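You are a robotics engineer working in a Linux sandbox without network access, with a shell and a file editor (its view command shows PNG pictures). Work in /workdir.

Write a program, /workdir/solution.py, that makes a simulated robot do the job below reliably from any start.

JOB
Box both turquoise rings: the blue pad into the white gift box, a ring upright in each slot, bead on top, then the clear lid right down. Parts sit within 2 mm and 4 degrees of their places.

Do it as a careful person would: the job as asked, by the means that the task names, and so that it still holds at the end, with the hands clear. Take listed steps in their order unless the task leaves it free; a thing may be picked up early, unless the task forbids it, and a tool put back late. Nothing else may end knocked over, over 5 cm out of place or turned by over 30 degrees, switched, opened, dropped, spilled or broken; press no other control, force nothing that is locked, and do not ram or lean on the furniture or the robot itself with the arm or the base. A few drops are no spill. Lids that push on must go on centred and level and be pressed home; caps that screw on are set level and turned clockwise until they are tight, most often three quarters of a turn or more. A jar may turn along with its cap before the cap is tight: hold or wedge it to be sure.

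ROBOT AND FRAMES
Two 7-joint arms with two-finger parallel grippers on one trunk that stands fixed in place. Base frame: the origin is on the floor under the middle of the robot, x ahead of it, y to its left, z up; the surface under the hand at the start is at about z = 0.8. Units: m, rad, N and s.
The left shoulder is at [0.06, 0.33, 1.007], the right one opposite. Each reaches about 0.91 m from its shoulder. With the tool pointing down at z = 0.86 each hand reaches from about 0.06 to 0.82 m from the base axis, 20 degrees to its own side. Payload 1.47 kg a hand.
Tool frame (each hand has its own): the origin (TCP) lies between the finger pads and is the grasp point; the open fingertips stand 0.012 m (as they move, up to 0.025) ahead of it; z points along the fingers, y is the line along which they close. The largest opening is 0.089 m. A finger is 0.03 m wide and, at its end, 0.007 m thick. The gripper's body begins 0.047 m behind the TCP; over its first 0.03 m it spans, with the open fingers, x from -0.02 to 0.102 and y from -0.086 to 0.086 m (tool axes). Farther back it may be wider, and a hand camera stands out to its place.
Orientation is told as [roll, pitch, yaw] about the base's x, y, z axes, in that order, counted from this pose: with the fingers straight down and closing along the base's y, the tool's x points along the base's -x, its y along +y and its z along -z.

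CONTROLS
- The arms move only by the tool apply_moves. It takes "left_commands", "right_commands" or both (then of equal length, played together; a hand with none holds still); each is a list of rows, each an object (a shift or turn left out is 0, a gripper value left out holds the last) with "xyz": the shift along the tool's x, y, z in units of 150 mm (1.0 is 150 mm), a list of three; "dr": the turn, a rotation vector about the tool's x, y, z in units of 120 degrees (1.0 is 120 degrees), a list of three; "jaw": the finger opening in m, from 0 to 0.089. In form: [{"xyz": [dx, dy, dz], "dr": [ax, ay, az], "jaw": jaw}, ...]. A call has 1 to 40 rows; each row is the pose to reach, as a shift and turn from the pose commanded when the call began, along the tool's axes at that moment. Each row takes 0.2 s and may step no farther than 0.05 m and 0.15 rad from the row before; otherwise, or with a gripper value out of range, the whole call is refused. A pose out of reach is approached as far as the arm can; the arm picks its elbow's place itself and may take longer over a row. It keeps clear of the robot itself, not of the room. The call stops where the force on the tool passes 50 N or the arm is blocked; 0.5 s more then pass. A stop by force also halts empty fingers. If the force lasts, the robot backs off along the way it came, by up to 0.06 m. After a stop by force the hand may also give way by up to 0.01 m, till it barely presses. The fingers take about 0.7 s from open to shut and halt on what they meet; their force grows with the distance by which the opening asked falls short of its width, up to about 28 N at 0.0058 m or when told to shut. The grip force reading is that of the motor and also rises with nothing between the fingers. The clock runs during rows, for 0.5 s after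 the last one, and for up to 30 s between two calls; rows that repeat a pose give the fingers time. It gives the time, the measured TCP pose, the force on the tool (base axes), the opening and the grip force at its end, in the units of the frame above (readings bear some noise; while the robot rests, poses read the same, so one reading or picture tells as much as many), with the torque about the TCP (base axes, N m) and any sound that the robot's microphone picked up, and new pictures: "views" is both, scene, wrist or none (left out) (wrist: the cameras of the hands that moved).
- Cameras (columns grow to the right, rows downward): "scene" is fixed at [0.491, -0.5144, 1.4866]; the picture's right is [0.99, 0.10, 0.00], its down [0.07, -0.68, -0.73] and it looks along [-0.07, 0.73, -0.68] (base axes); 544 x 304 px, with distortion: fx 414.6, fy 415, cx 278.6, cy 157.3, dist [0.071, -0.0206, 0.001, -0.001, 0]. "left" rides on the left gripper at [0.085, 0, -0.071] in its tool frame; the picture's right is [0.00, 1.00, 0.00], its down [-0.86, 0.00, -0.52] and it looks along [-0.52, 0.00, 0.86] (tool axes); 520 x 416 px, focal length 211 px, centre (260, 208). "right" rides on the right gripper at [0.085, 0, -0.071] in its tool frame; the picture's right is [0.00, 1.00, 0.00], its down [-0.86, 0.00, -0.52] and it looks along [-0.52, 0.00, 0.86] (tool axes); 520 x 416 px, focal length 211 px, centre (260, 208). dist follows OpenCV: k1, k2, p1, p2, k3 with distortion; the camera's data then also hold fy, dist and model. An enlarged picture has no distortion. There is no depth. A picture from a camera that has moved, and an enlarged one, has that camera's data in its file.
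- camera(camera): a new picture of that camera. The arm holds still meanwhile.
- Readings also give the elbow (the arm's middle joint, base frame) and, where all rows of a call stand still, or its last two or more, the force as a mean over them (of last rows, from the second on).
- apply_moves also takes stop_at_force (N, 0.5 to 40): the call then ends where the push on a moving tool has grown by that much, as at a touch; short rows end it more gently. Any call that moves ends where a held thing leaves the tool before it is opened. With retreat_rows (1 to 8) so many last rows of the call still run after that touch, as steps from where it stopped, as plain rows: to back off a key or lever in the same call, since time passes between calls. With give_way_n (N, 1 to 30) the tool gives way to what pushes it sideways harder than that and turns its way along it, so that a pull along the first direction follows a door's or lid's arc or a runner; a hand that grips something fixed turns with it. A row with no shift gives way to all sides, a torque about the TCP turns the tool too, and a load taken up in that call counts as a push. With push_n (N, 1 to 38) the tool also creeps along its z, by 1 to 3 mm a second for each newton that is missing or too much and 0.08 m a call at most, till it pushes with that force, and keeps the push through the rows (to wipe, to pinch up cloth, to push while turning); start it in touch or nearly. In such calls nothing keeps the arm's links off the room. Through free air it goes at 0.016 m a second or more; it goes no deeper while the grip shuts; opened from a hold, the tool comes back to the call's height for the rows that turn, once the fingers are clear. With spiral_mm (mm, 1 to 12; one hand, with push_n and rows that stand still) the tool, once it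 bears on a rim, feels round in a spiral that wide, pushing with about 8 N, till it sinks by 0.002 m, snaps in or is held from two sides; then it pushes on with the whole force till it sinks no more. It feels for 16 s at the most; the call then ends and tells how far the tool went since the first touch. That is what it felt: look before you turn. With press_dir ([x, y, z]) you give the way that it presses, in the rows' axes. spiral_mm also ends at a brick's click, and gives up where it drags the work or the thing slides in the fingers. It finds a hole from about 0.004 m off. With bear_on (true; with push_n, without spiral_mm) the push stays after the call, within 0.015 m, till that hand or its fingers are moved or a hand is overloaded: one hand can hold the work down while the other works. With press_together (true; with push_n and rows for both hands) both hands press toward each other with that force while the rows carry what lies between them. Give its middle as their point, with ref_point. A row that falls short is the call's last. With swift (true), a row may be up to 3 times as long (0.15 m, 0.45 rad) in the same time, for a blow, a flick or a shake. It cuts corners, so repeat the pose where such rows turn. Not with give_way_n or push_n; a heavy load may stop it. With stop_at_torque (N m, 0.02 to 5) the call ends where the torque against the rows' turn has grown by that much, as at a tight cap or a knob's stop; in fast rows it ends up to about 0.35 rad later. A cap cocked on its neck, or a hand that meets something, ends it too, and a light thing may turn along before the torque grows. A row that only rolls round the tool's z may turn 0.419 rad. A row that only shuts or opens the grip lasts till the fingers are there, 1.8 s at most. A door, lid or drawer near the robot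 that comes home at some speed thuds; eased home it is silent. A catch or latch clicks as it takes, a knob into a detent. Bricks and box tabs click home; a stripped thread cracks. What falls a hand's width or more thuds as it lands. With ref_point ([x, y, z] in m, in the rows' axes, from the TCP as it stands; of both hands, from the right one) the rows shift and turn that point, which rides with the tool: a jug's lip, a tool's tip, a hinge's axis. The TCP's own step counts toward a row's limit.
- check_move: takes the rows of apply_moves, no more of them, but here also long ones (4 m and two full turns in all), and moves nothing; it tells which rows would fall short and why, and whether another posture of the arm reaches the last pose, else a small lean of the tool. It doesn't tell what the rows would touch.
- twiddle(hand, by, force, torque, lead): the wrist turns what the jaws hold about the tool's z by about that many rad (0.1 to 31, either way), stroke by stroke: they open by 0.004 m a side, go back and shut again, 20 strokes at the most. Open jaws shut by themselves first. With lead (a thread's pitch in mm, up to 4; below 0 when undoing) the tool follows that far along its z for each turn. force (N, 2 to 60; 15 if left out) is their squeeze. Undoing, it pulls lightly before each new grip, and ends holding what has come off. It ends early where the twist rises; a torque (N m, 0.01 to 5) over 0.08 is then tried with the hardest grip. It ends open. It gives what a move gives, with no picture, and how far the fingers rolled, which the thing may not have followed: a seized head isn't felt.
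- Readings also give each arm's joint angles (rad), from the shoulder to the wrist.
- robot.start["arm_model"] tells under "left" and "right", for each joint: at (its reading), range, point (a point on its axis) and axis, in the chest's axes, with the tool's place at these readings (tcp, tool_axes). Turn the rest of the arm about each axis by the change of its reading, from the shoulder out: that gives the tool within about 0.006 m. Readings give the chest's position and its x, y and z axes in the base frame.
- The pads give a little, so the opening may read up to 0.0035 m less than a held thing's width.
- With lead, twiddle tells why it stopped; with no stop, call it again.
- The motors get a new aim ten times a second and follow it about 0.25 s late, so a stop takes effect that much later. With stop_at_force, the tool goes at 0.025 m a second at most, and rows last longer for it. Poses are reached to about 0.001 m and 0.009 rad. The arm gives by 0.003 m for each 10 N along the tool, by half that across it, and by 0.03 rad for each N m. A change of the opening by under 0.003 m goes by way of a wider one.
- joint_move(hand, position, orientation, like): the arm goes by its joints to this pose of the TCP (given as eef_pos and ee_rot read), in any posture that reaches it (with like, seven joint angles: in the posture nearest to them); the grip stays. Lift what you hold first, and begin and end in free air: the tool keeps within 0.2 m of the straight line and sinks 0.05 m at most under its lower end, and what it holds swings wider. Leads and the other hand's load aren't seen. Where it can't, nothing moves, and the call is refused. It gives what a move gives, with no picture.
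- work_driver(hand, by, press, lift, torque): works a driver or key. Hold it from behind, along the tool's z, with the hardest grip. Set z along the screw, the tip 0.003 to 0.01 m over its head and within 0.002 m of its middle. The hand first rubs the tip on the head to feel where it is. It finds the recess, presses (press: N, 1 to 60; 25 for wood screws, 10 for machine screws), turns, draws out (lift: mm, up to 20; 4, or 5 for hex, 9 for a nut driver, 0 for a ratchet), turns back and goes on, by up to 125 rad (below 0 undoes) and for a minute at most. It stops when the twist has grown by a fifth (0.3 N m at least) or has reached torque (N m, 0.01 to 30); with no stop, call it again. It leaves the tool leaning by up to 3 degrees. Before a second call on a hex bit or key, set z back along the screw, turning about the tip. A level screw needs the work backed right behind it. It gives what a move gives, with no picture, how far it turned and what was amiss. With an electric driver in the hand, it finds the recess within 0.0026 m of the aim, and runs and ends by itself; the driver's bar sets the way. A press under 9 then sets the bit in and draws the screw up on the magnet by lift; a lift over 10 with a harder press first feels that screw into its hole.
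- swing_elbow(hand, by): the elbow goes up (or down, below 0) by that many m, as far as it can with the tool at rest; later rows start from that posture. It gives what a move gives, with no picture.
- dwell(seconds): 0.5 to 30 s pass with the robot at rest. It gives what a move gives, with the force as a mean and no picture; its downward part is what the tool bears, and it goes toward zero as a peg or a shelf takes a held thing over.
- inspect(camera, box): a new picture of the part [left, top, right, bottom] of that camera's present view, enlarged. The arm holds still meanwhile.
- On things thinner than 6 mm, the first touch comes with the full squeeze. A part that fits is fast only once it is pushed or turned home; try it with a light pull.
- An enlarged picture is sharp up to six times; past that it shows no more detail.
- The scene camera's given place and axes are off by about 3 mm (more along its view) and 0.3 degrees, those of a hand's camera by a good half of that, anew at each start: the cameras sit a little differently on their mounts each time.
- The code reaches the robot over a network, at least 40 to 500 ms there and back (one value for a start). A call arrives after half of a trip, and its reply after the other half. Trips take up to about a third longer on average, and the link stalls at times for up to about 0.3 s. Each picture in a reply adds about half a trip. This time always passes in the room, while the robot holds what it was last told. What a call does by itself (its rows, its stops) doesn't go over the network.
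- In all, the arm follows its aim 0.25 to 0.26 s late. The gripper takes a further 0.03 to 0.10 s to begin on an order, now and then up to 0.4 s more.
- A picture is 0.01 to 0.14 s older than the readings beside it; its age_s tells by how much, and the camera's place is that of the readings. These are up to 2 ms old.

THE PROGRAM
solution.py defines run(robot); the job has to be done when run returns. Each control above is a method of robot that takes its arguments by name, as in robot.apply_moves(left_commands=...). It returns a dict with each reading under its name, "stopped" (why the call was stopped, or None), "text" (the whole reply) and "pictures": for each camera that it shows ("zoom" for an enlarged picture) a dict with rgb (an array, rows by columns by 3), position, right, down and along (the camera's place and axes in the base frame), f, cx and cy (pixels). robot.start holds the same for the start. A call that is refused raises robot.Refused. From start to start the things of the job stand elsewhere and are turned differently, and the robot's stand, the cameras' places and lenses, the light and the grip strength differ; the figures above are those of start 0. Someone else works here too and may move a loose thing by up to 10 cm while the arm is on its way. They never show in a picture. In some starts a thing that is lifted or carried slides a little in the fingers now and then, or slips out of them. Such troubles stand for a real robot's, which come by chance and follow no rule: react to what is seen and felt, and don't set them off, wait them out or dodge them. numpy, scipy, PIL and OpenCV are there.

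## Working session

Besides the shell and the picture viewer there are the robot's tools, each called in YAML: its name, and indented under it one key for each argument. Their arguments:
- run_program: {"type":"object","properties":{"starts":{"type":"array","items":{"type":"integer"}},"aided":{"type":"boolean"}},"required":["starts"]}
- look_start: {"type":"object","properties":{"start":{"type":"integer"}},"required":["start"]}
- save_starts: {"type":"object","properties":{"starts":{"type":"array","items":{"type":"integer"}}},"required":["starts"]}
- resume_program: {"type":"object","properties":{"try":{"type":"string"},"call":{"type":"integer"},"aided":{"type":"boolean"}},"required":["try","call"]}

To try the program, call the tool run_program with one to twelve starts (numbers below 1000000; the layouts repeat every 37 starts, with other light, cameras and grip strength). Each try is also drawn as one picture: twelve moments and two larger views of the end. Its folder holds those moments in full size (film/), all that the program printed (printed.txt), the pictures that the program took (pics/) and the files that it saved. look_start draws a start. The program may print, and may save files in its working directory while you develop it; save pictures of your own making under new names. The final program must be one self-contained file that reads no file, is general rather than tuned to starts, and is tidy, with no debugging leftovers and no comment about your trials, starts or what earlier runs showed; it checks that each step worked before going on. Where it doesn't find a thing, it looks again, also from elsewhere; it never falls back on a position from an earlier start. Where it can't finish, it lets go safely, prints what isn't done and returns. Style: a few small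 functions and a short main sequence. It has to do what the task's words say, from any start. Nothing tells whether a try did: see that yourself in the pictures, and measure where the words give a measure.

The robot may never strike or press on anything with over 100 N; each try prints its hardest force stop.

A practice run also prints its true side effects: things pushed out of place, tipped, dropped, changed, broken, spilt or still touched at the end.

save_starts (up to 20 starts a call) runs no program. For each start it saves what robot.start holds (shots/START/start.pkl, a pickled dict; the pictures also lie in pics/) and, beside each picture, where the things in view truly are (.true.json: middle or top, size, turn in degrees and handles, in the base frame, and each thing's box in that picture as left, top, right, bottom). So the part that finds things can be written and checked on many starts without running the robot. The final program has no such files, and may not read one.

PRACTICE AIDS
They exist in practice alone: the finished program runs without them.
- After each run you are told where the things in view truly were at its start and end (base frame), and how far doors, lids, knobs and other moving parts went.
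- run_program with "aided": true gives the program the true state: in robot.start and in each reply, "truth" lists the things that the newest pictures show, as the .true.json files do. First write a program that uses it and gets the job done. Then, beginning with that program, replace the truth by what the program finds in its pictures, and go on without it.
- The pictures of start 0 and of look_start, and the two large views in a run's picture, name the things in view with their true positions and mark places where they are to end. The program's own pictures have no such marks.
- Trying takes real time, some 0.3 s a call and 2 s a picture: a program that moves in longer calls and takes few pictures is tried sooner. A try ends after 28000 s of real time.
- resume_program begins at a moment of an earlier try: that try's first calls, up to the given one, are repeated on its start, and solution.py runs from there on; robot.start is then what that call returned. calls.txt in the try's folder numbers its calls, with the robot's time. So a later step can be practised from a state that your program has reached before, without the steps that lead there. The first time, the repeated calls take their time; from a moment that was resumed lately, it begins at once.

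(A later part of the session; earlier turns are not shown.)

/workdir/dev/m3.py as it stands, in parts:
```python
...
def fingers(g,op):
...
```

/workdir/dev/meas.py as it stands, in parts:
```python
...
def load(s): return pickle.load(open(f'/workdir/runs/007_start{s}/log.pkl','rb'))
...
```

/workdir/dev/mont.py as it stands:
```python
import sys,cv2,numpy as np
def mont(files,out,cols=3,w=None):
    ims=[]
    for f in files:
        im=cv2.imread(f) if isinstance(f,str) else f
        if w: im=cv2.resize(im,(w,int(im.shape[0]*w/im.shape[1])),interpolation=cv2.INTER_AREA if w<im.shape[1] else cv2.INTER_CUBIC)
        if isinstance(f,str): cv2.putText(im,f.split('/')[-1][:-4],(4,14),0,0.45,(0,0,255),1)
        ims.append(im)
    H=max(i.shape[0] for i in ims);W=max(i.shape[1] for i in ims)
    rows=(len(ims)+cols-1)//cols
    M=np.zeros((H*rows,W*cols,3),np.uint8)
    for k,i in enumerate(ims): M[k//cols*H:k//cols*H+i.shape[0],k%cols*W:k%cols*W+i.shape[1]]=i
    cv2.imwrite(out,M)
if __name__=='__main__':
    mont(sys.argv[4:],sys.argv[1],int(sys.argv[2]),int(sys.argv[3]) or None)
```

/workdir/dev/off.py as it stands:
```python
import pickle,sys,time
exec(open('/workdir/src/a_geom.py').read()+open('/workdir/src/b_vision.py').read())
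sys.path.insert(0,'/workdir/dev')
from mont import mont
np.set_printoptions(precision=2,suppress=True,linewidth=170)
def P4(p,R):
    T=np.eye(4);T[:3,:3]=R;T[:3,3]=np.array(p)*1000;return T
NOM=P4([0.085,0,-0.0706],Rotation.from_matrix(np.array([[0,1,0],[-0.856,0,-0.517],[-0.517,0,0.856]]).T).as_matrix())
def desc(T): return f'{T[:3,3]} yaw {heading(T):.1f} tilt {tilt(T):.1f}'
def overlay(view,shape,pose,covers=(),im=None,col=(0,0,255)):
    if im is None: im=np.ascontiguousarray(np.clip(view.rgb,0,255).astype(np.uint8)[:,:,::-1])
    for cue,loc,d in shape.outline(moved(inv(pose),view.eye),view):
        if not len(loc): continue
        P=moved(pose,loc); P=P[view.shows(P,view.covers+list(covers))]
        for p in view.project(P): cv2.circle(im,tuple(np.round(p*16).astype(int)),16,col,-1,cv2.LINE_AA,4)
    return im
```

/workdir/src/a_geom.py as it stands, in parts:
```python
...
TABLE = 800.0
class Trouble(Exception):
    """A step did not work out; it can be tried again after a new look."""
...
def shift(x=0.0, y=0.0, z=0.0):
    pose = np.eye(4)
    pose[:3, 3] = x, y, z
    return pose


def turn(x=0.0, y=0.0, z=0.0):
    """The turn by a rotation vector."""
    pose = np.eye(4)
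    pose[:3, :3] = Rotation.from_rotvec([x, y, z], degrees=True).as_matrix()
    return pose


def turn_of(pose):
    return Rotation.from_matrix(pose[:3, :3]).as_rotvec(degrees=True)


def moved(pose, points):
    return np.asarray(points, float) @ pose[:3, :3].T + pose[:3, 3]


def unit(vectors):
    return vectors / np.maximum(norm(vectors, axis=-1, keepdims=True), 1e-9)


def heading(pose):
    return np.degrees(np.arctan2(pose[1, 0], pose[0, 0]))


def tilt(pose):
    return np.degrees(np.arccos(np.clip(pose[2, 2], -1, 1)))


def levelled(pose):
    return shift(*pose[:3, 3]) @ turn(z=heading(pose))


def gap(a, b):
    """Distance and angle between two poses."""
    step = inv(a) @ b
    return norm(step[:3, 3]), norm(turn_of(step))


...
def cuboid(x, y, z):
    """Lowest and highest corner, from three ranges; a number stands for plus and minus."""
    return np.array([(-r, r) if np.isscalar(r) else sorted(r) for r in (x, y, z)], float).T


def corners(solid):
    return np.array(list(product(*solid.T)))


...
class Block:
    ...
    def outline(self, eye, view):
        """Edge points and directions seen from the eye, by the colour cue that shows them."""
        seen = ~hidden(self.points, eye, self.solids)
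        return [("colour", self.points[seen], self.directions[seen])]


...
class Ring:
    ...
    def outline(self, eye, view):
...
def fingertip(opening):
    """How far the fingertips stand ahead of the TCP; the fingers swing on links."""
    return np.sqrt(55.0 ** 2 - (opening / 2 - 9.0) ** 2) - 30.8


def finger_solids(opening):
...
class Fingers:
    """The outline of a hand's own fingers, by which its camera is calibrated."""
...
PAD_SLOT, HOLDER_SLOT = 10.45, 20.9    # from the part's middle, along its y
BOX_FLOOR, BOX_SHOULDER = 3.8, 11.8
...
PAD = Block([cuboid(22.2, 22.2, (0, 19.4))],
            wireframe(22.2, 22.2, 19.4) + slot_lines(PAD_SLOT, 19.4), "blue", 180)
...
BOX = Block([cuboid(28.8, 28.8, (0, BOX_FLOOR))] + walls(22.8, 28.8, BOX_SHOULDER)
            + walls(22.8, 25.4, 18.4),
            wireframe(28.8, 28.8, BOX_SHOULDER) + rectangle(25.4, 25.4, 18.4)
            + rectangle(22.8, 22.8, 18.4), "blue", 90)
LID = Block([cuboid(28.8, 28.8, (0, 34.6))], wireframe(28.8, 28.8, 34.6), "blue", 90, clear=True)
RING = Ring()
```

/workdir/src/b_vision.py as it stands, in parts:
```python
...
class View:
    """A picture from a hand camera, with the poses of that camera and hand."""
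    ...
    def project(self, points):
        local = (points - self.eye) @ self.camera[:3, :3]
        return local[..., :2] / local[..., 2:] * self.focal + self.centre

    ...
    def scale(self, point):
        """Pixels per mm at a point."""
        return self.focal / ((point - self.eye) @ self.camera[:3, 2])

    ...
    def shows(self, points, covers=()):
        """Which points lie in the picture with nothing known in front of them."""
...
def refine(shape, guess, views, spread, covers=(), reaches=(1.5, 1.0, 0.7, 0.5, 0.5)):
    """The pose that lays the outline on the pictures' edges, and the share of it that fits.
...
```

View /workdir/start0/pics/000_scene.png

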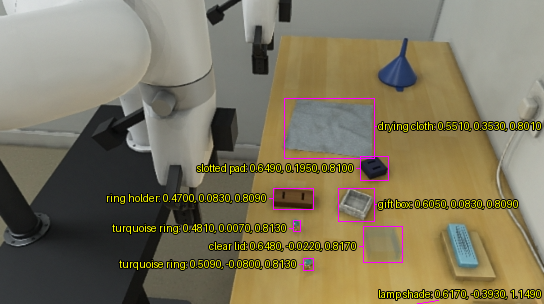

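View /workdir/start0/pics/000_right.png

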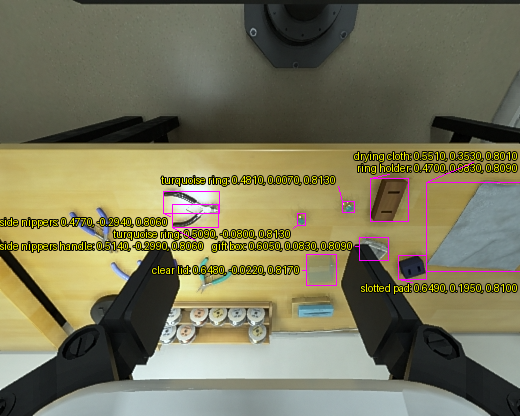

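```bash
cd /workdir && cat runs/005_start2/printed.txt | cut -c1-170 | head -70; echo; cat runs/004_start0/printed.txt | cut -c1-200 | head -40
```

```text
{'stopped': None, 'text': 'right hand would fall short: row 1 (row 1: the arm is stretched; short by 0.067 m and 0.0 rad; no clear posture reaches the last pose from here
{'stopped': None, 'text': 'every row is in reach', 'every row is in reach': '', 'pictures': {}}
{'stopped': None, 'text': 'right hand would fall short: row 3 (row 3: joint 7 at its end (1 is at the shoulder); short by 0.086 m and 0.349 rad; another posture of the ar
go right [ 0.5  -0.17  0.9 ] err mm [ 1.5 -1.8 -0.4] deg [0.08 0.15 0.06] None t 2.0 F [0.1, -0.4, 0.9] open 0.0889
go right [ 0.5015 -0.1718  0.8996] err mm [-0.7  0.1 -0.2] deg [ 0.07 -0.23  0.11] None t 2.8 F [0.0, -0.3, 0.6] open 0.0889
0.0889 0.1
go right [ 0.5008 -0.1717  0.8994] err mm [0.  0.  0.1] deg [0. 0. 0.] None t 3.9 F [0.7, 0.4, -0.4] open 0.0603
0.0603 0.2
go right [ 0.5008 -0.1717  0.8995] err mm [0. 0. 0.] deg [0. 0. 0.] None t 5.0 F [0.2, 0.4, -0.4] open 0.045
0.045 0.1
go right [ 0.5008 -0.1717  0.8995] err mm [0. 0. 0.] deg [0. 0. 0.] None t 6.1 F [-0.1, 0.6, -0.8] open 0.0202
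0.0202 0.0
go right [ 0.5008 -0.1717  0.8995] err mm [0. 0. 0.] deg [0. 0. 0.] None t 7.2 F [-0.5, -0.6, -0.4] open 0.0111
0.0111 0.1
go right [ 0.5008 -0.1717  0.8995] err mm [0. 0. 0.] deg [0. 0. 0.] None t 8.3 F [0.6, 0.5, -0.4] open 0.0001
0.0001 16.9
go right [ 0.52 -0.15  0.88] err mm [ 0.5  0.  -0.9] deg [-0.06  0.2  -0.29] None t 9.8 F [-0.1, -0.2, -0.1] open 0.0001
go right [ 0.52 -0.15  0.88] err mm [ 0.   0.7 -0.2] deg [-0.09  0.09  0.23] None t 10.6 F [-1.1, -0.2, -0.2] open 0.0001
go right [ 0.52 -0.15  0.88] err mm [-0.8  0.3  1.2] deg [ 0.38 -0.12 -0.29] None t 11.3 F [-0.4, 0.3, 0.4] open 0.0001
go right [ 0.52 -0.15  0.88] err mm [ 0.   0.  -0.2] deg [-0.36 -0.19  0.17] None t 12.1 F [-0.3, 0.3, -0.6] open 0.0001
go right [ 0.52 -0.15  0.88] err mm [-0.5  0.5  0.9] deg [-0.08  0.14  0.17] None t 12.9 F [-0.8, -0.8, -0.5] open 0.0001
go right [ 0.52 -0.15  0.88] err mm [ 0.2  0.  -0.8] deg [-0.08  0.14 -0.29] None t 13.6 F [-0.2, 0.0, 0.5] open 0.0001
go right [ 0.52  -0.15   0.878] err mm [ 0.  -0.2  0.6] deg [ 0.35 -0.23  0.23] None t 14.4 F [-0.1, -0.8, 0.0] open 0.0001
go right [ 0.52  -0.15   0.876] err mm [-0.7 -0.6 -0.6] deg [-0.15  0.29 -0.17] None t 15.2 F [0.3, -1.3, 0.3] open 0.0001
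go right [ 0.52  -0.15   0.874] err mm [0.5 0.6 0.2] deg [-0.08 -0.27  0.17] None t 15.9 F [0.8, -0.9, -0.7] open 0.0001
go right [ 0.52  -0.15   0.872] err mm [-0.4  0.2  0.2] deg [-0.08 -0.27  0.17] None t 16.7 F [-1.0, -0.9, 0.1] open 0.0001
[0.5197, -0.1499, 0.8723] [0.0, -0.005, -0.298]
go right [ 0.5  -0.02  1.  ] err mm [ 2.1 -0.2  2.1] deg [-0.17  0.29 -0.11] None t 19.8 F [-0.1, 0.2, -0.7] open 0.0001
every row is in reach
go left [0.47 0.2  1.03] err mm [-0.8 -0.1  0.9] deg [-0.11  0.11 -0.11] None t 21.3 F [0.6, -0.3, 0.8] open 0.0887
go right [ 0.5022 -0.0201  1.0018] err mm [-0.3  0.   0. ] deg [0. 0. 0.] None t 22.1 F [-0.1, 0.3, 0.2] open 0.0001
[-56.48743893 280.18200834]
go right [ 0.5019 -0.0201  1.0018] err mm [0.  0.1 0. ] deg [0. 0. 0.] None t 23.3 F [1.3, 0.6, 0.4] open 0.0111
[-56.2890235  280.03181466]
go right [ 0.5019 -0.02    1.0018] err mm [0. 0. 0.] deg [0. 0. 0.] None t 24.7 F [-0.5, -0.9, -0.4] open 0.0449
[-56.31453977 280.05189729]
go right [ 0.5019 -0.02    1.0018] err mm [0. 0. 0.] deg [0. 0. 0.] None t 26.2 F [0.3, 0.6, -0.3] open 0.089
[-56.31453977 280.05189729]

[{'name': 'gift box', 'centre': [0.605, 0.083, 0.809], 'size': [0.058, 0.058, 0.019], 'yaw': 157.0, 'tilt': 0, 'foot_top_z': [0.8, 0.819]}, {'name': 'slotted pad', 'centre': [0.649, 0.195, 0.81], 'siz
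go right [ 0.4928 -0.0918  0.925 ] err mm [ 0.2 -0.8 -1.3] deg [-0.16  0.03 -0.13] None t 2.6 F [0.7, -1.2, -0.8] open 0.0886
go right [ 0.4928 -0.0918  0.865 ] err mm [-1.2  2.   0.2] deg [-0.16  0.03 -0.02] None t 3.7 F [0.4, 1.6, 0.3] open 0.0886
t: 3.7
left_eef_pos: [0.3908, 0.2481, 1.0564]
left_ee_rot: [0.0, 0.0, 0.0]
left_force: [-0.2, 0.6, -0.3]
left_ft_torque: [-0.01, -0.01, 0.01]
left_opening: 0.0886
left_gripper_force: 0.1
left_joint angles: [0.614, -0.496, -0.291, 2.229, -0.14, 1.393, -2.759]
left_elbow: [-0.0101, 0.3968, 1.2902]
right_eef_pos: [0.4916, -0.0898, 0.8652]
right_ee_rot: [-0.002, 0.002, 0.628]
right_force: [0.4, 1.6, 0.3]
right_ft_torque: [-0.02, 0.0, -0.02]
right_opening: 0.0886
right_gripper_force: 0.1
right_joint angles: [2.501, -0.59, -1.864, 2.054, -0.679, 1.016, -2.786]
right_elbow: [0.2287, -0.3945, 1.2421]
right joints allow a turn about the tool's z of: [6.109, -0.524]
chest position: [-0.0, 0.0001, 1.007]
chest axes: [[1.0, 0.0, 0.0001], [0.0, 1.0, -0.0001], [-0.0001, 0.0001, 1.0]]
{'stopped': None, 't': 3.7, 'left_eef_pos': [0.3908, 0.2481, 1.0564], 'left_ee_rot': [0.0, 0.0, 0.0], 'left_force': [-0.2, 0.6, -0.3], 'left_ft_torque': [-0.01, -0.01, 0.01], 'left_opening': 0.0886, '
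6.50 times; it has an f, cx and cy of its own
{'stopped': None, '6.50 times; it has an f, cx and cy of its own': '', 'truth': [{'name': 'gift box', 'centre': [0.605, 0.083, 0.809], 'size': [0.058, 0.058, 0.019], 'yaw': 157.0, 'tilt': 0, 'foot_top
{'position': array([ 0.4242, -0.1397,  0.9367]), 'right': array([-5.876e-01,  8.091e-01, -4.000e-04]), 'down': array([0.6933, 0.5038, 0.5154]), 'along': array([ 0.4172,  0.3026, -0.8569]), 'f': 1369.0
go right [ 0.5059 -0.0998  0.865 ] err mm [-1.7  0.9  1. ] deg [  0.46   0.18 -10.87] None t 6.0 F [0.5, 0.3, 0.7] open 0.0886
go right [ 0.5208 -0.0962  0.865 ] err mm [-17.1  -2.1   0.7] deg [  0.27   0.22 -55.87] None t 7.2 F [0.0, -0.4, -0.3] open 0.0886
go right [ 0.5037 -0.0983  0.9257] err mm [-0.9  0.6  0.1] deg [0. 0. 0.] None t 8.6 F [-0.5, 0.4, -0.4] open 0.0886
go right [ 0.6322 -0.0097  0.925 ] err mm [-0.1 -0.  -0.1] deg [-0.14  0.11  0.07] None t 12.0 F [0.2, -0.1, 0.7] open 0.0886
go right [ 0.6322 -0.0097  0.865 ] err mm [ 1.4  0.4 -0.3] deg [-0.16 -0.02  0.3 ] None t 13.1 F [-0.3, -0.1, 1.4] open 0.0886
go right [ 0.6281 -0.0244  0.865 ] err mm [-0.2 -0.7  1. ] deg [ 0.26 -0.26 -0.18] None t 15.3 F [0.3, 0.3, -0.1] open 0.0886
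go right [ 0.6357 -0.0378  0.865 ] err mm [-0.8  0.5 -0.1] deg [-0.07 -0.09  0.08] None t 17.5 F [0.1, -0.2, 0.0] open 0.0886
go right [ 0.6349 -0.0373  0.9249] err mm [-0.1  0.2 -0.2] deg [-0.02  0.16 -0.06] None t 18.9 F [-0.2, -0.1, 0.5] open 0.0886
go right [ 0.35 -0.25  1.05] err mm [ 0.5  0.2 -0.5] deg [ 0.17 -0.4  -0.11] None t 21.3 F [0.0, -0.3, -0.2] open 0.0886
go left [0.5975 0.1015 0.925 ] err mm [-23.8  16.5  13.8] deg [-0.05  0.1   8.18] None t 24.3 F [-0.5, 0.3, -0.5] open 0.0886
go left [0.5975 0.1015 0.865 ] err mm [-24.   16.7  71.8] deg [0.1  0.05 8.3 ] None t 25.2 F [-1.0, 0.4, -0.4] open 0.0886
go left [0.5866 0.0908 0.865 ] err mm [0.2 0.3 0.6] deg [-0.32 -0.17 -0.32] None t 27.4 F [0.1, -0.1, 0.5] open 0.0886
go left [0.5865 0.0755 0.865 ] err mm [ 0.2 -0.7  0.1] deg [ 0.44 -0.01  0.4 ] None t 29.6 F [-0.3, -0.1, 0.1] open 0.0886
```

```bash
cd /workdir && cat > dev/g1.py <<'E'
exec(open('/workdir/dev/off.py').read())
import json
DOWN=np.diag([-1.,1,-1])
BODY=[cuboid(20,86,(-47,-77)),cuboid((20,102),30,(-47,-100)),cuboid(42,55,(-77,-260)),cuboid((-70,-42),22,(-95,-160))]
ims=[]
for s in (0,2,3,6,7,1):
    d=pickle.load(open(f'shots/{s}/start.pkl','rb')); p=d['pictures']['scene']
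    if s==0: print({k:v for k,v in p.items() if k!='rgb'})
    im=cv2.resize(p['rgb'][:,:,::-1],None,fx=3,fy=3,interpolation=cv2.INTER_CUBIC)
    Rc=np.array([p['right'],p['down'],p['along']])
    K=np.array([[p['f'],0,p['cx']],[0,p.get('fy',p['f']),p['cy']],[0,0,1]])
    side='right' if p['position'][1]<0 else 'left'
    T=P4(d[side+'_eef_pos'],Rotation.from_euler('xyz',d[side+'_ee_rot']).as_matrix()@DOWN)
    def pr(P):
        L=(moved(T,P)/1000-p['position'])@Rc.T
        return cv2.projectPoints(L,np.zeros(3),np.zeros(3),K,np.array(p.get('dist',[0]*5),float))[0][:,0]*3
    for b in BODY+finger_solids(88.6):
        c=pr(corners(b))
        for i in range(8):
            for k in (1,2,4):
                if not i&k: cv2.line(im,tuple(c[i].astype(int)),tuple(c[i|k].astype(int)),(0,0,255),1)
    u,v=pr(np.array([[0,0,-110.]]))[0].astype(int)
    im=cv2.copyMakeBorder(im,400,400,400,400,0)
    ims.append(im[v+400-330:v+400+330,u+400-260:u+400+260])
mont(ims,'view/a.png',3,520)
E
python3 dev/g1.py
```

```text
{'position': array([ 0.49, -0.51,  1.49]), 'right': array([0.99, 0.1 , 0.  ]), 'down': array([ 0.07, -0.68, -0.73]), 'along': array([-0.07,  0.73, -0.68]), 'f': 414.6, 'cx': 278.6, 'cy': 157.3, 'fy': 415.0, 'dist': array([ 0.07, -0.02,  0.  , -0.  ,  0.  ]), 'model': 'radial', 'age_s': 0.124}
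```

View /workdir/view/a.png

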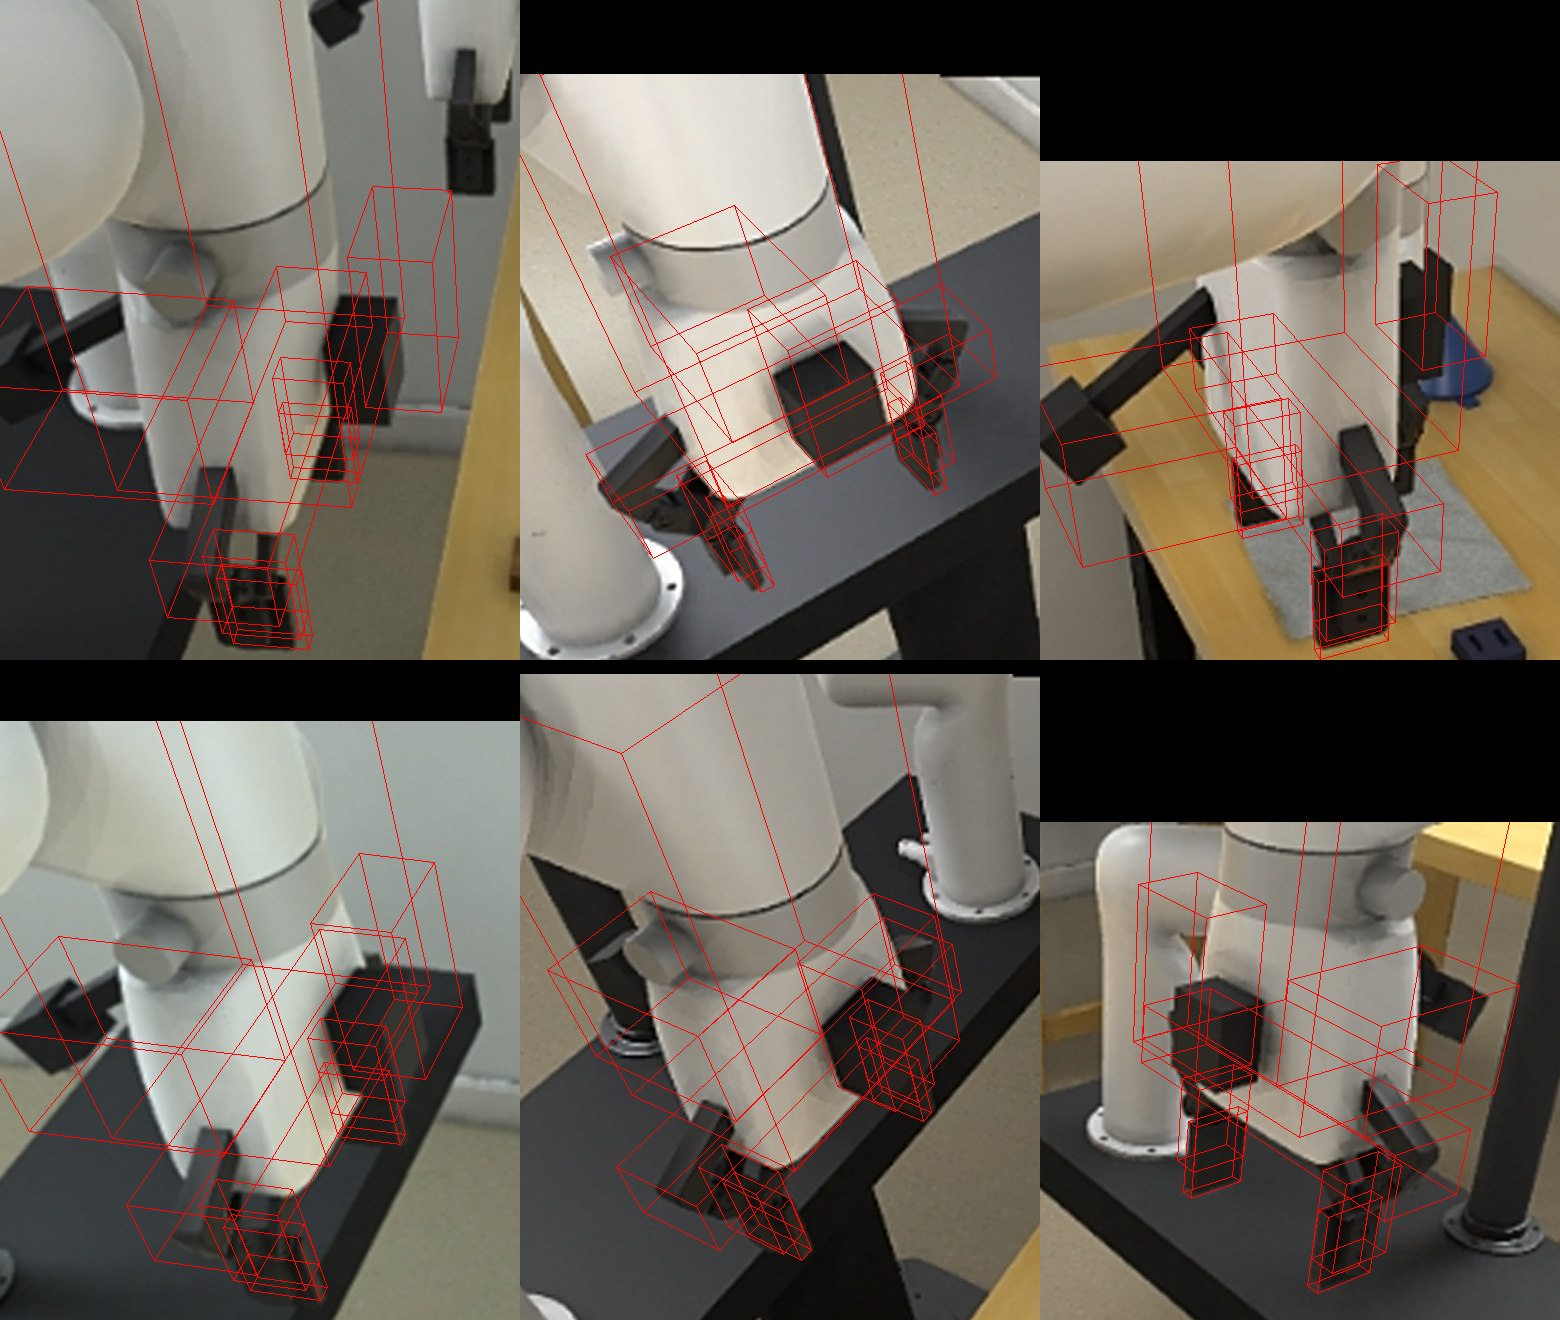

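```bash
cd /workdir && cat > dev/e5.py <<'E'
DOWN = np.diag([-1.0, 1.0, -1.0, 1.0])
np.set_printoptions(precision=2,suppress=True,linewidth=170)
class A:
    def __init__(s, robot, side):
        s.robot, s.side = robot, side; s.read(robot.start); s.aim=s.pose
    def read(s, r):
        T=shift(*1000*np.array(r[s.side+'_eef_pos'])); T[:3,:3]=Rotation.from_euler('xyz', r[s.side+'_ee_rot']).as_matrix()
        s.pose=T@DOWN; s.r=r
    def run(s, poses, **kw):
        steps=[inv(s.aim)@p for p in poses]
        r=s.robot.apply_moves(**{s.side+'_commands':[{'xyz':(d[:3,3]/150).tolist(),'dr':(turn_of(d)/120).tolist()} for d in steps]},**kw)
        s.read(r); s.aim=poses[-1]; return r
    def line(s, goal, n):
        d=inv(s.aim)@goal
        return [s.aim@shift(*d[:3,3]*k/n)@turn(*turn_of(d)*k/n) for k in range(1,n+1)]
    def err(s, ref):
        return np.r_[s.pose[:3,3]-ref[:3,3], turn_of(s.pose@inv(ref))]
def run(robot):
    a=A(robot,'right')
    g=shift(520,-150,900)@turn(z=-30)@DOWN
    a.run(a.line(g,8)+[g]*3); print('arrive',a.err(g))
    for ax in range(3):
        for k in list(range(1,13))+list(range(11,-1,-2))+[0]:
            v=np.zeros(3); v[ax]=0.2*k
            a.run([shift(*v)@g]*2); print('t',ax,round(0.2*k,1),a.err(g))
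    for k in list(range(1,13))+list(range(11,-1,-2))+[0]:
        a.run([g@turn(z=0.1*k)]*2); print('r',round(0.1*k,1),a.err(g))
    for d in ((0,0,3),(0,0,3),(3,0,0),(0,3,0),(0,0,-3),(0,0,10),(0,0,10)):
        a.run([shift(*d)@g]*2+[g]*3); print('hop',d,a.err(g))
    for k in range(1,12):
        h=shift(z=-2*k)@g
        a.run(a.line(h,2)+[h]); print('down',k,a.err(h))
E
cat src/a_geom.py dev/e5.py > solution.py
```

```text
(no output)
```

run_program:
  starts: [0]
  aided: true

```text
start 0: the program ran to its end; ended at 110 s after 95 calls; force stops 0; side effects: none; picture: runs/008_start0/film.png
truly, at the start (base frame, m): gift box middle [0.605, 0.083, 0.809], turned 157.0 degrees; slotted pad middle [0.649, 0.195, 0.81], turned 29.0 degrees; turquoise ring middle [0.509, -0.08, 0.813], turned 36.0 degrees; turquoise ring middle [0.481, 0.007, 0.813], turned -51.0 degrees; clear lid middle [0.648, -0.022, 0.817], turned 7.0 degrees; ring holder middle [0.47, 0.083, 0.809], turned -90.0 degrees; drying cloth middle [0.551, 0.353, 0.801]; side nippers middle [0.477, -0.294, 0.806], turned 92.0 degrees; lamp shade middle [0.617, -0.393, 1.149], turned to 0.0 degrees (shut -40.0, open 40.0); side nippers handle middle [0.514, -0.299, 0.806], turned to 25.0 degrees (shut 25.0, open 0.0)
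truly, at the end (base frame, m): gift box middle [0.605, 0.083, 0.809], turned 157.0 degrees; slotted pad middle [0.649, 0.195, 0.81], turned 29.0 degrees; turquoise ring middle [0.509, -0.08, 0.813], turned 36.0 degrees; turquoise ring middle [0.481, 0.007, 0.813], turned -51.0 degrees; clear lid middle [0.648, -0.022, 0.817], turned 7.0 degrees; side nippers handle middle [0.514, -0.299, 0.806], turned to 25.0 degrees (shut 25.0, open 0.0); side nippers middle [0.477, -0.294, 0.806], turned 92.0 degrees; round-nose pliers middle [0.704, -0.274, 0.805], turned -32.0 degrees; round-nose pliers handle middle [0.674, -0.299, 0.806], turned to 18.3 degrees (shut 18.0, open 0.0); ring holder middle [0.47, 0.083, 0.809], turned -90.0 degrees; flat-nose pliers middle [0.689, -0.382, 0.805], turned -6.0 degrees; silver wire spool middle [0.811, -0.172, 0.828], turned -90.0 degrees; silver wire spool middle [0.811, -0.222, 0.828], turned -90.0 degrees; buffing block middle [0.796, -0.014, 0.824]; flat-nose pliers handle middle [0.676, -0.413, 0.806], turned to 13.4 degrees (shut 13.0, open 0.0); brass wire spool middle [0.811, -0.272, 0.828], turned -90.0 degrees
truly, parts that move: lamp shade turns from -40 (shut) to 40 (open) degrees: 0 at the start, 0 to 0 on the way, 0 at the end; side nippers handle turns from 25 (shut) to 0 (open) degrees: 25 at the start, 25 to 25 on the way, 25 at the end; round-nose pliers handle turns from 18 (shut) to 0 (open) degrees: 18.3 at the start, 18.3 to 18.3 on the way, 18.3 at the end; flat-nose pliers handle turns from 13 (shut) to 0 (open) degrees: 13.4 at the start, 13.4 to 13.4 on the way, 13.4 at the end
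]
t 2 0.4 [ 0.8   0.6  -0.1   0.1  -0.06  0.09]
t 2 0.6 [ 1.2   0.5   1.1   0.1  -0.06  0.09]
t 2 0.8 [ 1.1   0.4   1.    0.1  -0.06  0.09]
t 2 1.0 [ 1.1   0.5   1.    0.1  -0.06  0.09]
t 2 1.2 [ 1.1   0.4   1.    0.1  -0.06  0.09]
t 2 1.4 [ 1.1   0.4   1.    0.1  -0.06  0.09]
t 2 1.6 [ 0.8   0.6   2.    0.1  -0.06  0.09]
t 2 1.8 [ 0.8   0.6   1.9   0.1  -0.06  0.09]
t 2 2.0 [ 0.8   0.6   1.9   0.1  -0.06  0.09]
t 2 2.2 [ 0.8   0.6   1.9   0.1  -0.06  0.09]
t 2 2.4 [ 0.8   0.6   1.9   0.1  -0.06  0.09]
t 2 2.2 [ 0.8   0.6   1.9   0.1  -0.06  0.09]
t 2 1.8 [ 0.8   0.6   1.9   0.1  -0.06  0.09]
t 2 1.4 [ 0.8   0.6   1.9   0.1  -0.06  0.09]
t 2 1.0 [0.9  0.8  1.1  0.16 0.04 0.09]
t 2 0.6 [ 0.9   0.8   1.2   0.1  -0.06  0.09]
t 2 0.2 [ 0.9   0.8   1.2   0.1  -0.06  0.09]
t 2 0.0 [ 0.9   0.5  -0.1   0.16  0.04  0.09]
r 0.1 [ 0.9   0.5   0.    0.1  -0.06  0.09]
r 0.2 [ 0.9   0.5   0.    0.1  -0.06  0.09]
r 0.3 [ 0.9   0.5   0.    0.1  -0.06 -0.37]
r 0.4 [ 0.9   0.5   0.    0.1  -0.06 -0.37]
r 0.5 [ 0.9   0.5   0.    0.1  -0.06 -0.37]
r 0.6 [ 0.9   0.5   0.    0.1  -0.06 -0.37]
r 0.7 [ 0.9   0.5   0.    0.1  -0.06 -0.37]
r 0.8 [ 0.9  -0.5   0.    0.16  0.04 -1.  ]
r 0.9 [ 0.9  -0.4   0.    0.1  -0.06 -0.88]
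r 1.0 [ 0.9  -0.5   0.    0.1  -0.06 -0.88]
r 1.1 [ 0.9  -0.5   0.    0.1  -0.06 -0.88]
r 1.2 [ 0.8   0.5   0.1   0.1  -0.06 -0.88]
r 1.1 [ 0.8   0.3   0.1   0.1  -0.06 -0.88]
r 0.9 [ 0.8   0.4   0.1   0.1  -0.06 -0.88]
r 0.7 [ 0.8   0.4   0.1   0.1  -0.06 -0.88]
r 0.5 [ 0.8   0.4   0.1   0.1  -0.06 -0.42]
r 0.3 [ 0.8   0.4   0.1   0.1  -0.06 -0.42]
r 0.1 [ 0.8   0.4   0.1   0.1  -0.06  0.09]
r 0.0 [ 0.8   0.4   0.1   0.1  -0.06  0.09]
hop (0, 0, 3) [ 0.9  -0.4   0.2   0.1  -0.06  0.09]
hop (0, 0, 3) [ 1.1  -0.2   0.1   0.1  -0.06  0.09]
hop (3, 0, 0) [ 1.    0.8   0.2   0.1  -0.06  0.09]
hop (0, 3, 0) [1.   0.4  0.2  0.16 0.04 0.09]
hop (0, 0, -3) [ 0.9   0.1  -0.4   0.1  -0.06  0.09]
hop (0, 0, 10) [ 0.9  -0.4  -0.1   0.05 -0.03  0.03]
hop (0, 0, 10) [ 1.3  -0.4  -0.1   0.1  -0.06  0.09]
down 1 [ 0.4  -0.3  -0.3   0.16  0.04  0.09]
down 2 [ 0.5   0.   -0.2   0.16  0.04  0.09]
down 3 [ 0.8   0.1  -0.5   0.16  0.04  0.09]
down 4 [0.9  0.4  0.   0.16 0.04 0.09]
down 5 [ 0.3   0.4   0.5   0.1  -0.06  0.09]
down 6 [ 0.8   0.5   0.6   0.1  -0.06  0.09]
down 7 [ 0.9   0.4   0.2   0.1  -0.06  0.09]
down 8 [ 0.9   0.4  -0.1   0.1  -0.06  0.09]
down 9 [0.8  0.7  0.   0.16 0.04 0.09]
down 10 [0.7  0.7  0.1  0.16 0.04 0.09]
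down 11 [ 1.2   0.7  -0.2   0.1  -0.06  0.09]
```

```bash
cd /workdir && head -42 runs/008_start0/printed.txt
```

```text
arrive [-0.8  -0.6  -0.6   0.1  -0.06  0.09]
t 0 0.2 [ 0.3  -0.4  -0.3   0.1  -0.06  0.09]
t 0 0.4 [ 0.3  -0.4  -0.3   0.1  -0.06  0.09]
t 0 0.6 [ 0.3  -0.4  -0.3   0.1  -0.06  0.09]
t 0 0.8 [ 0.3  -0.4  -0.3   0.1  -0.06  0.09]
t 0 1.0 [ 1.2  -0.4  -0.4   0.1  -0.06  0.09]
t 0 1.2 [ 1.1  -0.5  -0.4   0.1  -0.06  0.09]
t 0 1.4 [ 1.1  -0.5  -0.4   0.1  -0.06  0.09]
t 0 1.6 [ 1.1  -0.5  -0.4   0.1  -0.06  0.09]
t 0 1.8 [ 2.3  -0.1  -0.3   0.1  -0.06  0.09]
t 0 2.0 [ 2.2  -0.2  -0.3   0.1  -0.06  0.09]
t 0 2.2 [ 2.2  -0.1  -0.3   0.1  -0.06  0.09]
t 0 2.4 [ 2.2  -0.1  -0.3   0.1  -0.06  0.09]
t 0 2.2 [ 2.2  -0.1  -0.3   0.1  -0.06  0.09]
t 0 1.8 [ 2.2  -0.2  -0.3   0.1  -0.06  0.09]
t 0 1.4 [ 2.2  -0.2  -0.3   0.1  -0.06  0.09]
t 0 1.0 [ 1.   -0.6  -0.3   0.13 -0.01  0.09]
t 0 0.6 [ 1.1  -0.6  -0.2   0.1  -0.06  0.09]
t 0 0.2 [ 1.1  -0.6  -0.2   0.1  -0.06  0.09]
t 0 0.0 [ 0.1  -0.6  -0.4   0.13 -0.01  0.09]
t 1 0.2 [ 0.2  -0.6  -0.3   0.1  -0.06  0.09]
t 1 0.4 [ 0.    0.5  -0.2   0.1  -0.06  0.09]
t 1 0.6 [ 0.    0.4  -0.3   0.1  -0.06  0.09]
t 1 0.8 [ 0.    0.4  -0.3   0.1  -0.06  0.09]
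t 1 1.0 [ 0.    0.4  -0.3   0.1  -0.06  0.09]
t 1 1.2 [ 0.    0.4  -0.3   0.1  -0.06  0.09]
t 1 1.4 [ 0.    1.7  -0.2   0.1  -0.06  0.09]
t 1 1.6 [ 1.1   1.9   0.7   0.1  -0.06  0.09]
t 1 1.8 [ 1.1   1.9   0.7   0.1  -0.06  0.09]
t 1 2.0 [ 1.    1.9   0.7   0.1  -0.06  0.09]
t 1 2.2 [ 0.9   1.6  -0.5   0.13 -0.01  0.09]
t 1 2.4 [ 1.    2.8  -0.3   0.16  0.04  0.03]
t 1 2.2 [ 1.    2.8  -0.4   0.1  -0.06  0.09]
t 1 1.8 [ 0.9   2.8  -0.4   0.1  -0.06  0.09]
t 1 1.4 [ 0.8   1.3  -0.1   0.13 -0.01 -0.02]
t 1 1.0 [ 0.8   1.4  -0.1   0.1  -0.06  0.09]
t 1 0.6 [ 0.8   1.4  -0.1   0.1  -0.06  0.09]
t 1 0.2 [ 0.8   0.6  -0.1   0.16  0.04 -0.02]
t 1 0.0 [ 0.8   0.6  -0.1   0.1  -0.06  0.09]
t 2 0.2 [ 0.8   0.6  -0.1   0.1  -0.06  0.09]
t 2 0.4 [ 0.8   0.6  -0.1   0.1  -0.06  0.09]
t 2 0.6 [ 1.2   0.5   1.1   0.1  -0.06  0.09]
```

```bash
cd /workdir && cat > src/c_arm.py <<'E'


# ---------------------------------------------------------------- the arms

DOWN = np.diag([-1.0, 1.0, -1.0, 1.0])    # the tool with its fingers straight down
WIDE = 88.0                               # finger opening that clears the camera's view


class Arm:
    """One arm with its gripper and camera."""

    def __init__(self, robot, side):
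        self.robot, self.side, self.sign = robot, side, 1 if side == "left" else -1
        self.shoulder = 1000 * np.array(robot.start["chest position"]) + [60, 330 * self.sign, 0]
        self.rest = shift(360, 300 * self.sign, TABLE + 250) @ turn(z=20 * self.sign) @ DOWN
        self.read(robot.start)
        self.aim, self.lens = self.pose, robot.start["pictures"][side]
        camera = shift(*1000 * np.array(self.lens["position"]))
        axes = np.array([self.lens[axis] for axis in ("right", "down", "along")]).T
        camera[:3, :3] = Rotation.from_matrix(axes).as_matrix()
        self.mount = inv(self.pose) @ camera

    def read(self, reply):
        pose = shift(*1000 * np.array(reply[self.side + "_eef_pos"]))
        pose[:3, :3] = Rotation.from_euler("xyz", reply[self.side + "_ee_rot"]).as_matrix()
        self.pose, self.opening = pose @ DOWN, 1000 * reply[self.side + "_opening"]
        self.force = np.array(reply[self.side + "_force"])

    def angles(self, pose):
        """The bearing from the shoulder, the wrist's twist from it, and the tool's lean."""
        x, y, _ = pose[:3, 3] - self.shoulder
        _, _, sine, cosine = Rotation.from_matrix((pose @ DOWN)[:3, :3]).as_quat()
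        bearing, yaw = np.degrees(np.arctan2(y, x)), 2 * np.degrees(np.arctan2(sine, cosine))
        twist = (self.sign * (yaw - bearing) + 40) % 360 - 40
        return bearing, twist, turn_of(turn(z=-yaw) @ pose @ DOWN)

    def stretch(self, pose):
        """The distance from the shoulder to the wrist."""
        flange, axis = pose[:3, 3] - 247 * pose[:3, 2] - self.shoulder, pose[:3, 2]
        return norm(flange - 76 * unit(flange - (flange @ axis) * axis))

    def path(self, start, goal, step, swing=7.5):
        """Poses along a straight line, turning the way that the wrist's range allows."""
        ends = []
        for pose in (start, goal):
            bearing, twist, lean = self.angles(pose)
            ends.append(np.r_[pose[:3, 3], bearing + self.sign * twist, lean])
        way = ends[1] - ends[0]
        count = max(norm(way[:3]) / step, (abs(way[3]) + norm(way[4:])) / swing)
        return [shift(*at[:3]) @ turn(z=at[3]) @ turn(*at[4:]) @ DOWN
                for at in np.linspace(*ends, int(count) + 2)[1:]]

    def commands(self, poses, **more):
        steps = [inv(self.aim) @ pose for pose in poses]
        return {self.side + "_commands": [
            dict(xyz=(step[:3, 3] / 150).tolist(), dr=(turn_of(step) / 120).tolist(), **more)
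            for step in steps]}

    def reaches(self, poses):
        """Whether the robot expects to get through these poses in their order."""
        rows = [row for start, goal in zip([self.aim] + poses, poses)
                for row in self.path(start, goal, 300, 60)]
        return "fall short" not in self.robot.check_move(**self.commands(rows))["text"]

    def play(self, poses, jaw=None, **options):
        """Run through poses in one call; tells why it stopped early, or None."""
        more = {} if jaw is None else {"jaw": float(np.clip(jaw, 0, WIDE)) / 1000}
        reply = self.robot.apply_moves(**self.commands(poses, **more), **options)
        self.read(reply)
        distance, angle = gap(poses[-1], self.pose)
        self.aim = self.pose if reply["stopped"] or distance > 3 or angle > 2 else poses[-1]
        return reply["stopped"]

    def move(self, goal, jaw=None, step=35.0):
        poses = self.path(self.aim, goal, step) + [goal] * 2
        for first in range(0, len(poses), 20):
            stopped = self.play(poses[first:first + 20], jaw)
            if stopped or self.aim is self.pose and first + 20 < len(poses):
                break
        if gap(goal, self.pose)[0] > 4 or gap(goal, self.pose)[1] > 3:
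            raise Trouble(f"the {self.side} hand did not get where it was sent ({stopped})")

    def settle(self, goal, tolerance=0.4):
        """Get the measured pose right over the goal; the arm ignores small steps, so it hops."""
        for _ in range(10):
            miss = goal @ inv(self.pose)
            if norm((goal - self.pose)[:2, 3]) < tolerance and norm(turn_of(miss)) < 0.5:
                return
            aim = shift(*0.5 * (goal - self.pose)[:3, 3]) @ self.aim @ turn(*0.5 * turn_of(inv(self.pose) @ goal))
            self.play([shift(z=3) @ aim, aim, aim])

    def lower(self, depth, force, step=1.0):
        """Go straight down by this depth or until something pushes back; tells if it did."""
        poses = self.path(self.aim, shift(z=-depth) @ self.aim, max(step, depth / 38))
        return bool(self.play(poses + poses[-1:], stop_at_force=force))

    def grip(self, jaw):
        self.play([self.aim] * 3, jaw)

    def look(self, point=None, radius=None):
        """The camera's whole view, or an enlarged one of a ball round a point."""
        camera = self.pose @ self.mount
        if point is None:
            picture = self.robot.camera(camera=self.side)["pictures"][self.side]
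            return View(picture, camera, self.pose, self.opening)
        whole, size = View(self.lens, camera, self.pose, 0), np.array(self.lens["rgb"].shape[1::-1])
        half = size * np.clip(1.1 * radius * whole.scale(point) / size[1], 1 / 12, 0.5)
        corner = np.clip(whole.project(point) - half, 0, size - 2 * half)
        box = np.r_[corner.astype(int), corner.astype(int) + (2 * half).astype(int)].tolist()
        picture = self.robot.inspect(camera=self.side, box=box)["pictures"]["zoom"]
        return View(picture, camera, self.pose, self.opening)

    def calibrate(self):
        """Find where the camera really sits, from the outline of the hand's own fingers."""
        views = []
        for jaw in (20, 75):
            self.grip(jaw)
            view = self.look(moved(self.pose, [0, 0, 8]), 21 + 0.44 * jaw)
            view.covers = []
            views.append(view)
        pose, quality = refine(Fingers(), self.pose, views, (4, 4, 4, 0.15, 0.15, 0.15),
                               reaches=(7, 5, 3, 1.5, 0.7, 0.5))
        self.mount = inv(pose) @ self.pose @ self.mount
        return quality
E
cat > dev/dbg.py <<'E'


# ---- development helpers
import pickle
np.set_printoptions(precision=2,suppress=True,linewidth=170)
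def desc(T): return f'{T[:3,3]} yaw {heading(T):.1f} tilt {tilt(T):.1f}'
def rel(T): return f'{T[:3,3]} {turn_of(T)}'
def overlay(view,shape,pose,covers=(),im=None,col=(0,0,255)):
    if im is None: im=np.ascontiguousarray(np.clip(view.rgb,0,255).astype(np.uint8)[:,:,::-1])
    for cue,loc,d in shape.outline(moved(inv(pose),view.eye),view):
        if not len(loc): continue
        P=moved(pose,loc); P=P[view.shows(P,view.covers+list(covers))]
        for p in view.project(P): cv2.circle(im,tuple(np.round(p*16).astype(int)),16,col,-1,cv2.LINE_AA,4)
    return im
_n=[0]
def show(tag,view,shape,pose,covers=()):
    _n[0]+=1; cv2.imwrite(f'ov{_n[0]:03d}_{tag}.jpg',overlay(view,shape,pose,covers))
def truth_of(r,name):
    return [shift(t['centre'][0]*1000,t['centre'][1]*1000,800)@turn(z=t['yaw']) for t in r['truth'] if t['name']==name]
E
cat > dev/e6.py <<'E'
def fit(arm,tag,shape,guess,covers=(),spread=(2,2,1,1,1,3)):
    v=arm.look(moved(guess,shape.middle),shape.radius+3)
    p,q=refine(shape,guess,[v],spread,covers); show(tag,v,shape,p,covers)
    print(tag,desc(p),round(q,2)); return p
def hold_for(arm,part,z,width,faces):
    c=[shift(z=z)@turn(z=f)@DOWN@shift(z=-fingertip(width)) for f in faces]
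    return min(c,key=lambda h:abs(arm.angles(part@h)[1]-100))
def goal_for(arm,seat,hold,yaws):
    return min([seat@turn(z=y) for y in yaws],key=lambda s:abs(arm.angles(s@hold)[1]-100))
def low(arm,d,f,tag,step=1.0):
    s=arm.lower(d,f,step); print(tag,'stopped',s,desc(arm.pose@DOWN),'tip',round(arm.pose[2,3]-fingertip(arm.opening),2),'F',arm.force,'open',arm.opening); return s
def run(robot):
    a=Arm(robot,'right'); l=Arm(robot,'left'); l.move(l.rest)
    a.move(shift(450,-230,950)@turn(z=-20)@DOWN); m0=a.mount; print('cal',a.calibrate(),a.mount[:3,3],m0[:3,3])
    S=robot.start
    box,pad,lid=[truth_of(S,n)[0] for n in('gift box','slotted pad','clear lid')]; rings=[r@shift(z=9.8) for r in truth_of(S,'turquoise ring')]
    # fingertip height by touch
    a.move(shift(450,-230,830)@turn(z=-20)@DOWN,jaw=10); low(a,10,2,'table'); low(a,3,6,'table'); a.move(shift(z=70)@a.aim)
    hold=hold_for(a,pad,19.4-8,44.4,(0,90,180,270))
    a.move(shift(z=40)@pad@hold,jaw=70); pad=fit(a,'pad',PAD,pad)
    a.move(shift(z=12)@pad@hold,jaw=58); a.settle(shift(z=12)@pad@hold); low(a,12,4,'at pad',2); a.grip(40); print('grip',a.opening,a.force)
    inh=inv(a.pose)@pad; a.move(shift(z=42)@a.aim,step=15); p=fit(a,'inhand',PAD,a.pose@inh); print(rel(inv(a.pose@inh)@p)); inh=inv(a.pose)@p
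    seat=goal_for(a,box@shift(z=BOX_FLOOR),inv(inh),(0,90,180,270)); k=inv(box)@seat
    a.move(shift(z=40)@seat@inv(inh))
    box=fit(a,'box',BOX,box,[(a.pose@inh,PAD.solids)]); p=fit(a,'inhand',PAD,a.pose@inh); print(rel(inv(a.pose@inh)@p)); inh=inv(a.pose)@p
    seat=levelled(box)@k; g=shift(z=14.6+2)@seat@inv(inh)
    a.move(g,step=10); a.settle(g); print('err',rel(inv(seat)@a.pose@inh))
    box=fit(a,'box',BOX,box,[(a.pose@inh,PAD.solids)])
    for i in range(6):
        s=low(a,2,3,'insert'); print('   ',rel(inv(seat)@a.pose@inh))
        if s: break
    a.look(moved(box,BOX.middle),45)
    a.grip(56); a.move(shift(z=30)@a.aim,step=10)
    pad=fit(a,'padin',PAD,seat,[(box,BOX.solids)],(2,2,4,3,3,3)); box=fit(a,'box',BOX,box,[(pad,PAD.solids)]); print(rel(inv(box)@pad))
    a.grip(8); a.move(shift(z=19.4+8)@seat@turn(z=heading(inv(seat)@a.aim@DOWN))@DOWN@shift(z=-fingertip(8)))
    low(a,12,2,'press'); low(a,4,4,'press'); low(a,4,8,'press'); a.move(shift(z=30)@a.aim,jaw=70)
    pad=fit(a,'padin',PAD,seat,[(box,BOX.solids)],(2,2,4,3,3,3)); box=fit(a,'box',BOX,box,[(pad,PAD.solids)]); print(rel(inv(box)@pad))
    for ring,y in zip(rings,(PAD_SLOT,-PAD_SLOT)):
        hold=hold_for(a,ring,12.8-5,11,(0,180)); vs=[]
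        t=a.angles(ring@hold)[1]
        for dy in (70 if t>100 else -70,0):
            a.move(shift(z=35)@ring@turn(z=dy)@hold,jaw=60); vs.append(a.look(moved(ring,RING.middle),18))
        ring,q=refine(RING,ring,vs,(2,2,1,1,1,3)); print('ring',desc(ring),q); show('ring',vs[1],RING,ring)
        g=shift(z=10)@ring@hold; a.move(g,jaw=22); a.settle(g); low(a,10,3,'at ring',2); a.grip(7); print('grip',a.opening,a.force)
        inh=inv(a.pose)@ring; a.move(shift(z=45)@a.aim,step=15); p=fit(a,'inhand',RING,a.pose@inh,(),(1,1,1,3,3,3)); print(rel(inv(a.pose@inh)@p))
        seat=goal_for(a,pad@shift(y=y,z=19.4-11+9.8),inv(inh),(0,180)); k=inv(pad)@seat
        a.move(shift(z=30)@seat@inv(inh)); pad=fit(a,'padin',PAD,pad,[(box,BOX.solids)]); seat=levelled(pad)@k
        g=shift(z=13)@seat@inv(inh); a.move(g,step=10); a.settle(g); print('err',rel(inv(seat)@a.pose@inh))
        for i in range(9):
            s=low(a,2,3,'insert'); print('   ',rel(inv(seat)@a.pose@inh))
            if s: break
        a.look(moved(seat,RING.middle),18)
        low(a,3,5,'insert'); print('   ',rel(inv(seat)@a.pose@inh))
        a.grip(14.5); a.move(shift(z=35)@a.aim,step=10); a.grip(60); vs=[a.look(moved(seat,RING.middle),18)]
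        a.move(a.aim@turn(z=-70 if a.angles(a.aim)[1]>100 else 70)); vs.append(a.look(moved(seat,RING.middle),18))
        p,q=refine(RING,seat,vs,(2,2,2,6,6,6),[(pad,PAD.solids)]); print('seated',rel(inv(seat)@p),q); show('seated',vs[1],RING,p)
    hold=hold_for(a,lid,34.6-16,57.7,(0,90,180,270))
    a.move(shift(z=40)@lid@hold,jaw=85); lid=fit(a,'lid',LID,lid)
    a.move(shift(z=20)@lid@hold,jaw=72); a.settle(shift(z=20)@lid@hold); low(a,20,4,'at lid',2); a.grip(53.5); print('grip',a.opening,a.force)
    inh=inv(a.pose)@lid; a.move(shift(z=46)@a.aim,step=15); p=fit(a,'inhand',LID,a.pose@inh); print(rel(inv(a.pose@inh)@p)); inh=inv(a.pose)@p
    seat=goal_for(a,box@shift(z=BOX_SHOULDER),inv(inh),(0,90,180,270)); k=inv(box)@seat
    a.move(shift(z=34)@seat@inv(inh))
    box=fit(a,'box',BOX,box,[(pad,PAD.solids)]); p=fit(a,'inhand',LID,a.pose@inh); print(rel(inv(a.pose@inh)@p))
    seat=levelled(box)@k; g=shift(z=6.6+2)@seat@inv(inh)
    a.move(g,step=10); a.settle(g); print('err',rel(inv(seat)@a.pose@inh))
    for i in range(7):
        s=low(a,1.5,4,'insert'); print('   ',rel(inv(seat)@a.pose@inh))
        if s: break
    a.look(moved(box,BOX.middle),45)
    for f in(6,8):
        low(a,4,f,'insert'); print('   ',rel(inv(seat)@a.pose@inh))
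    a.grip(72); a.move(shift(z=40)@a.aim,jaw=85); lid=fit(a,'lidon',LID,seat,(),(2,2,4,3,3,3)); print(rel(inv(seat)@lid))
    a.move(a.rest)
E
cat src/a_geom.py src/b_vision.py src/c_arm.py dev/dbg.py dev/e6.py > solution.py; python3 -c "import solution"
```

```text
(no output)
```

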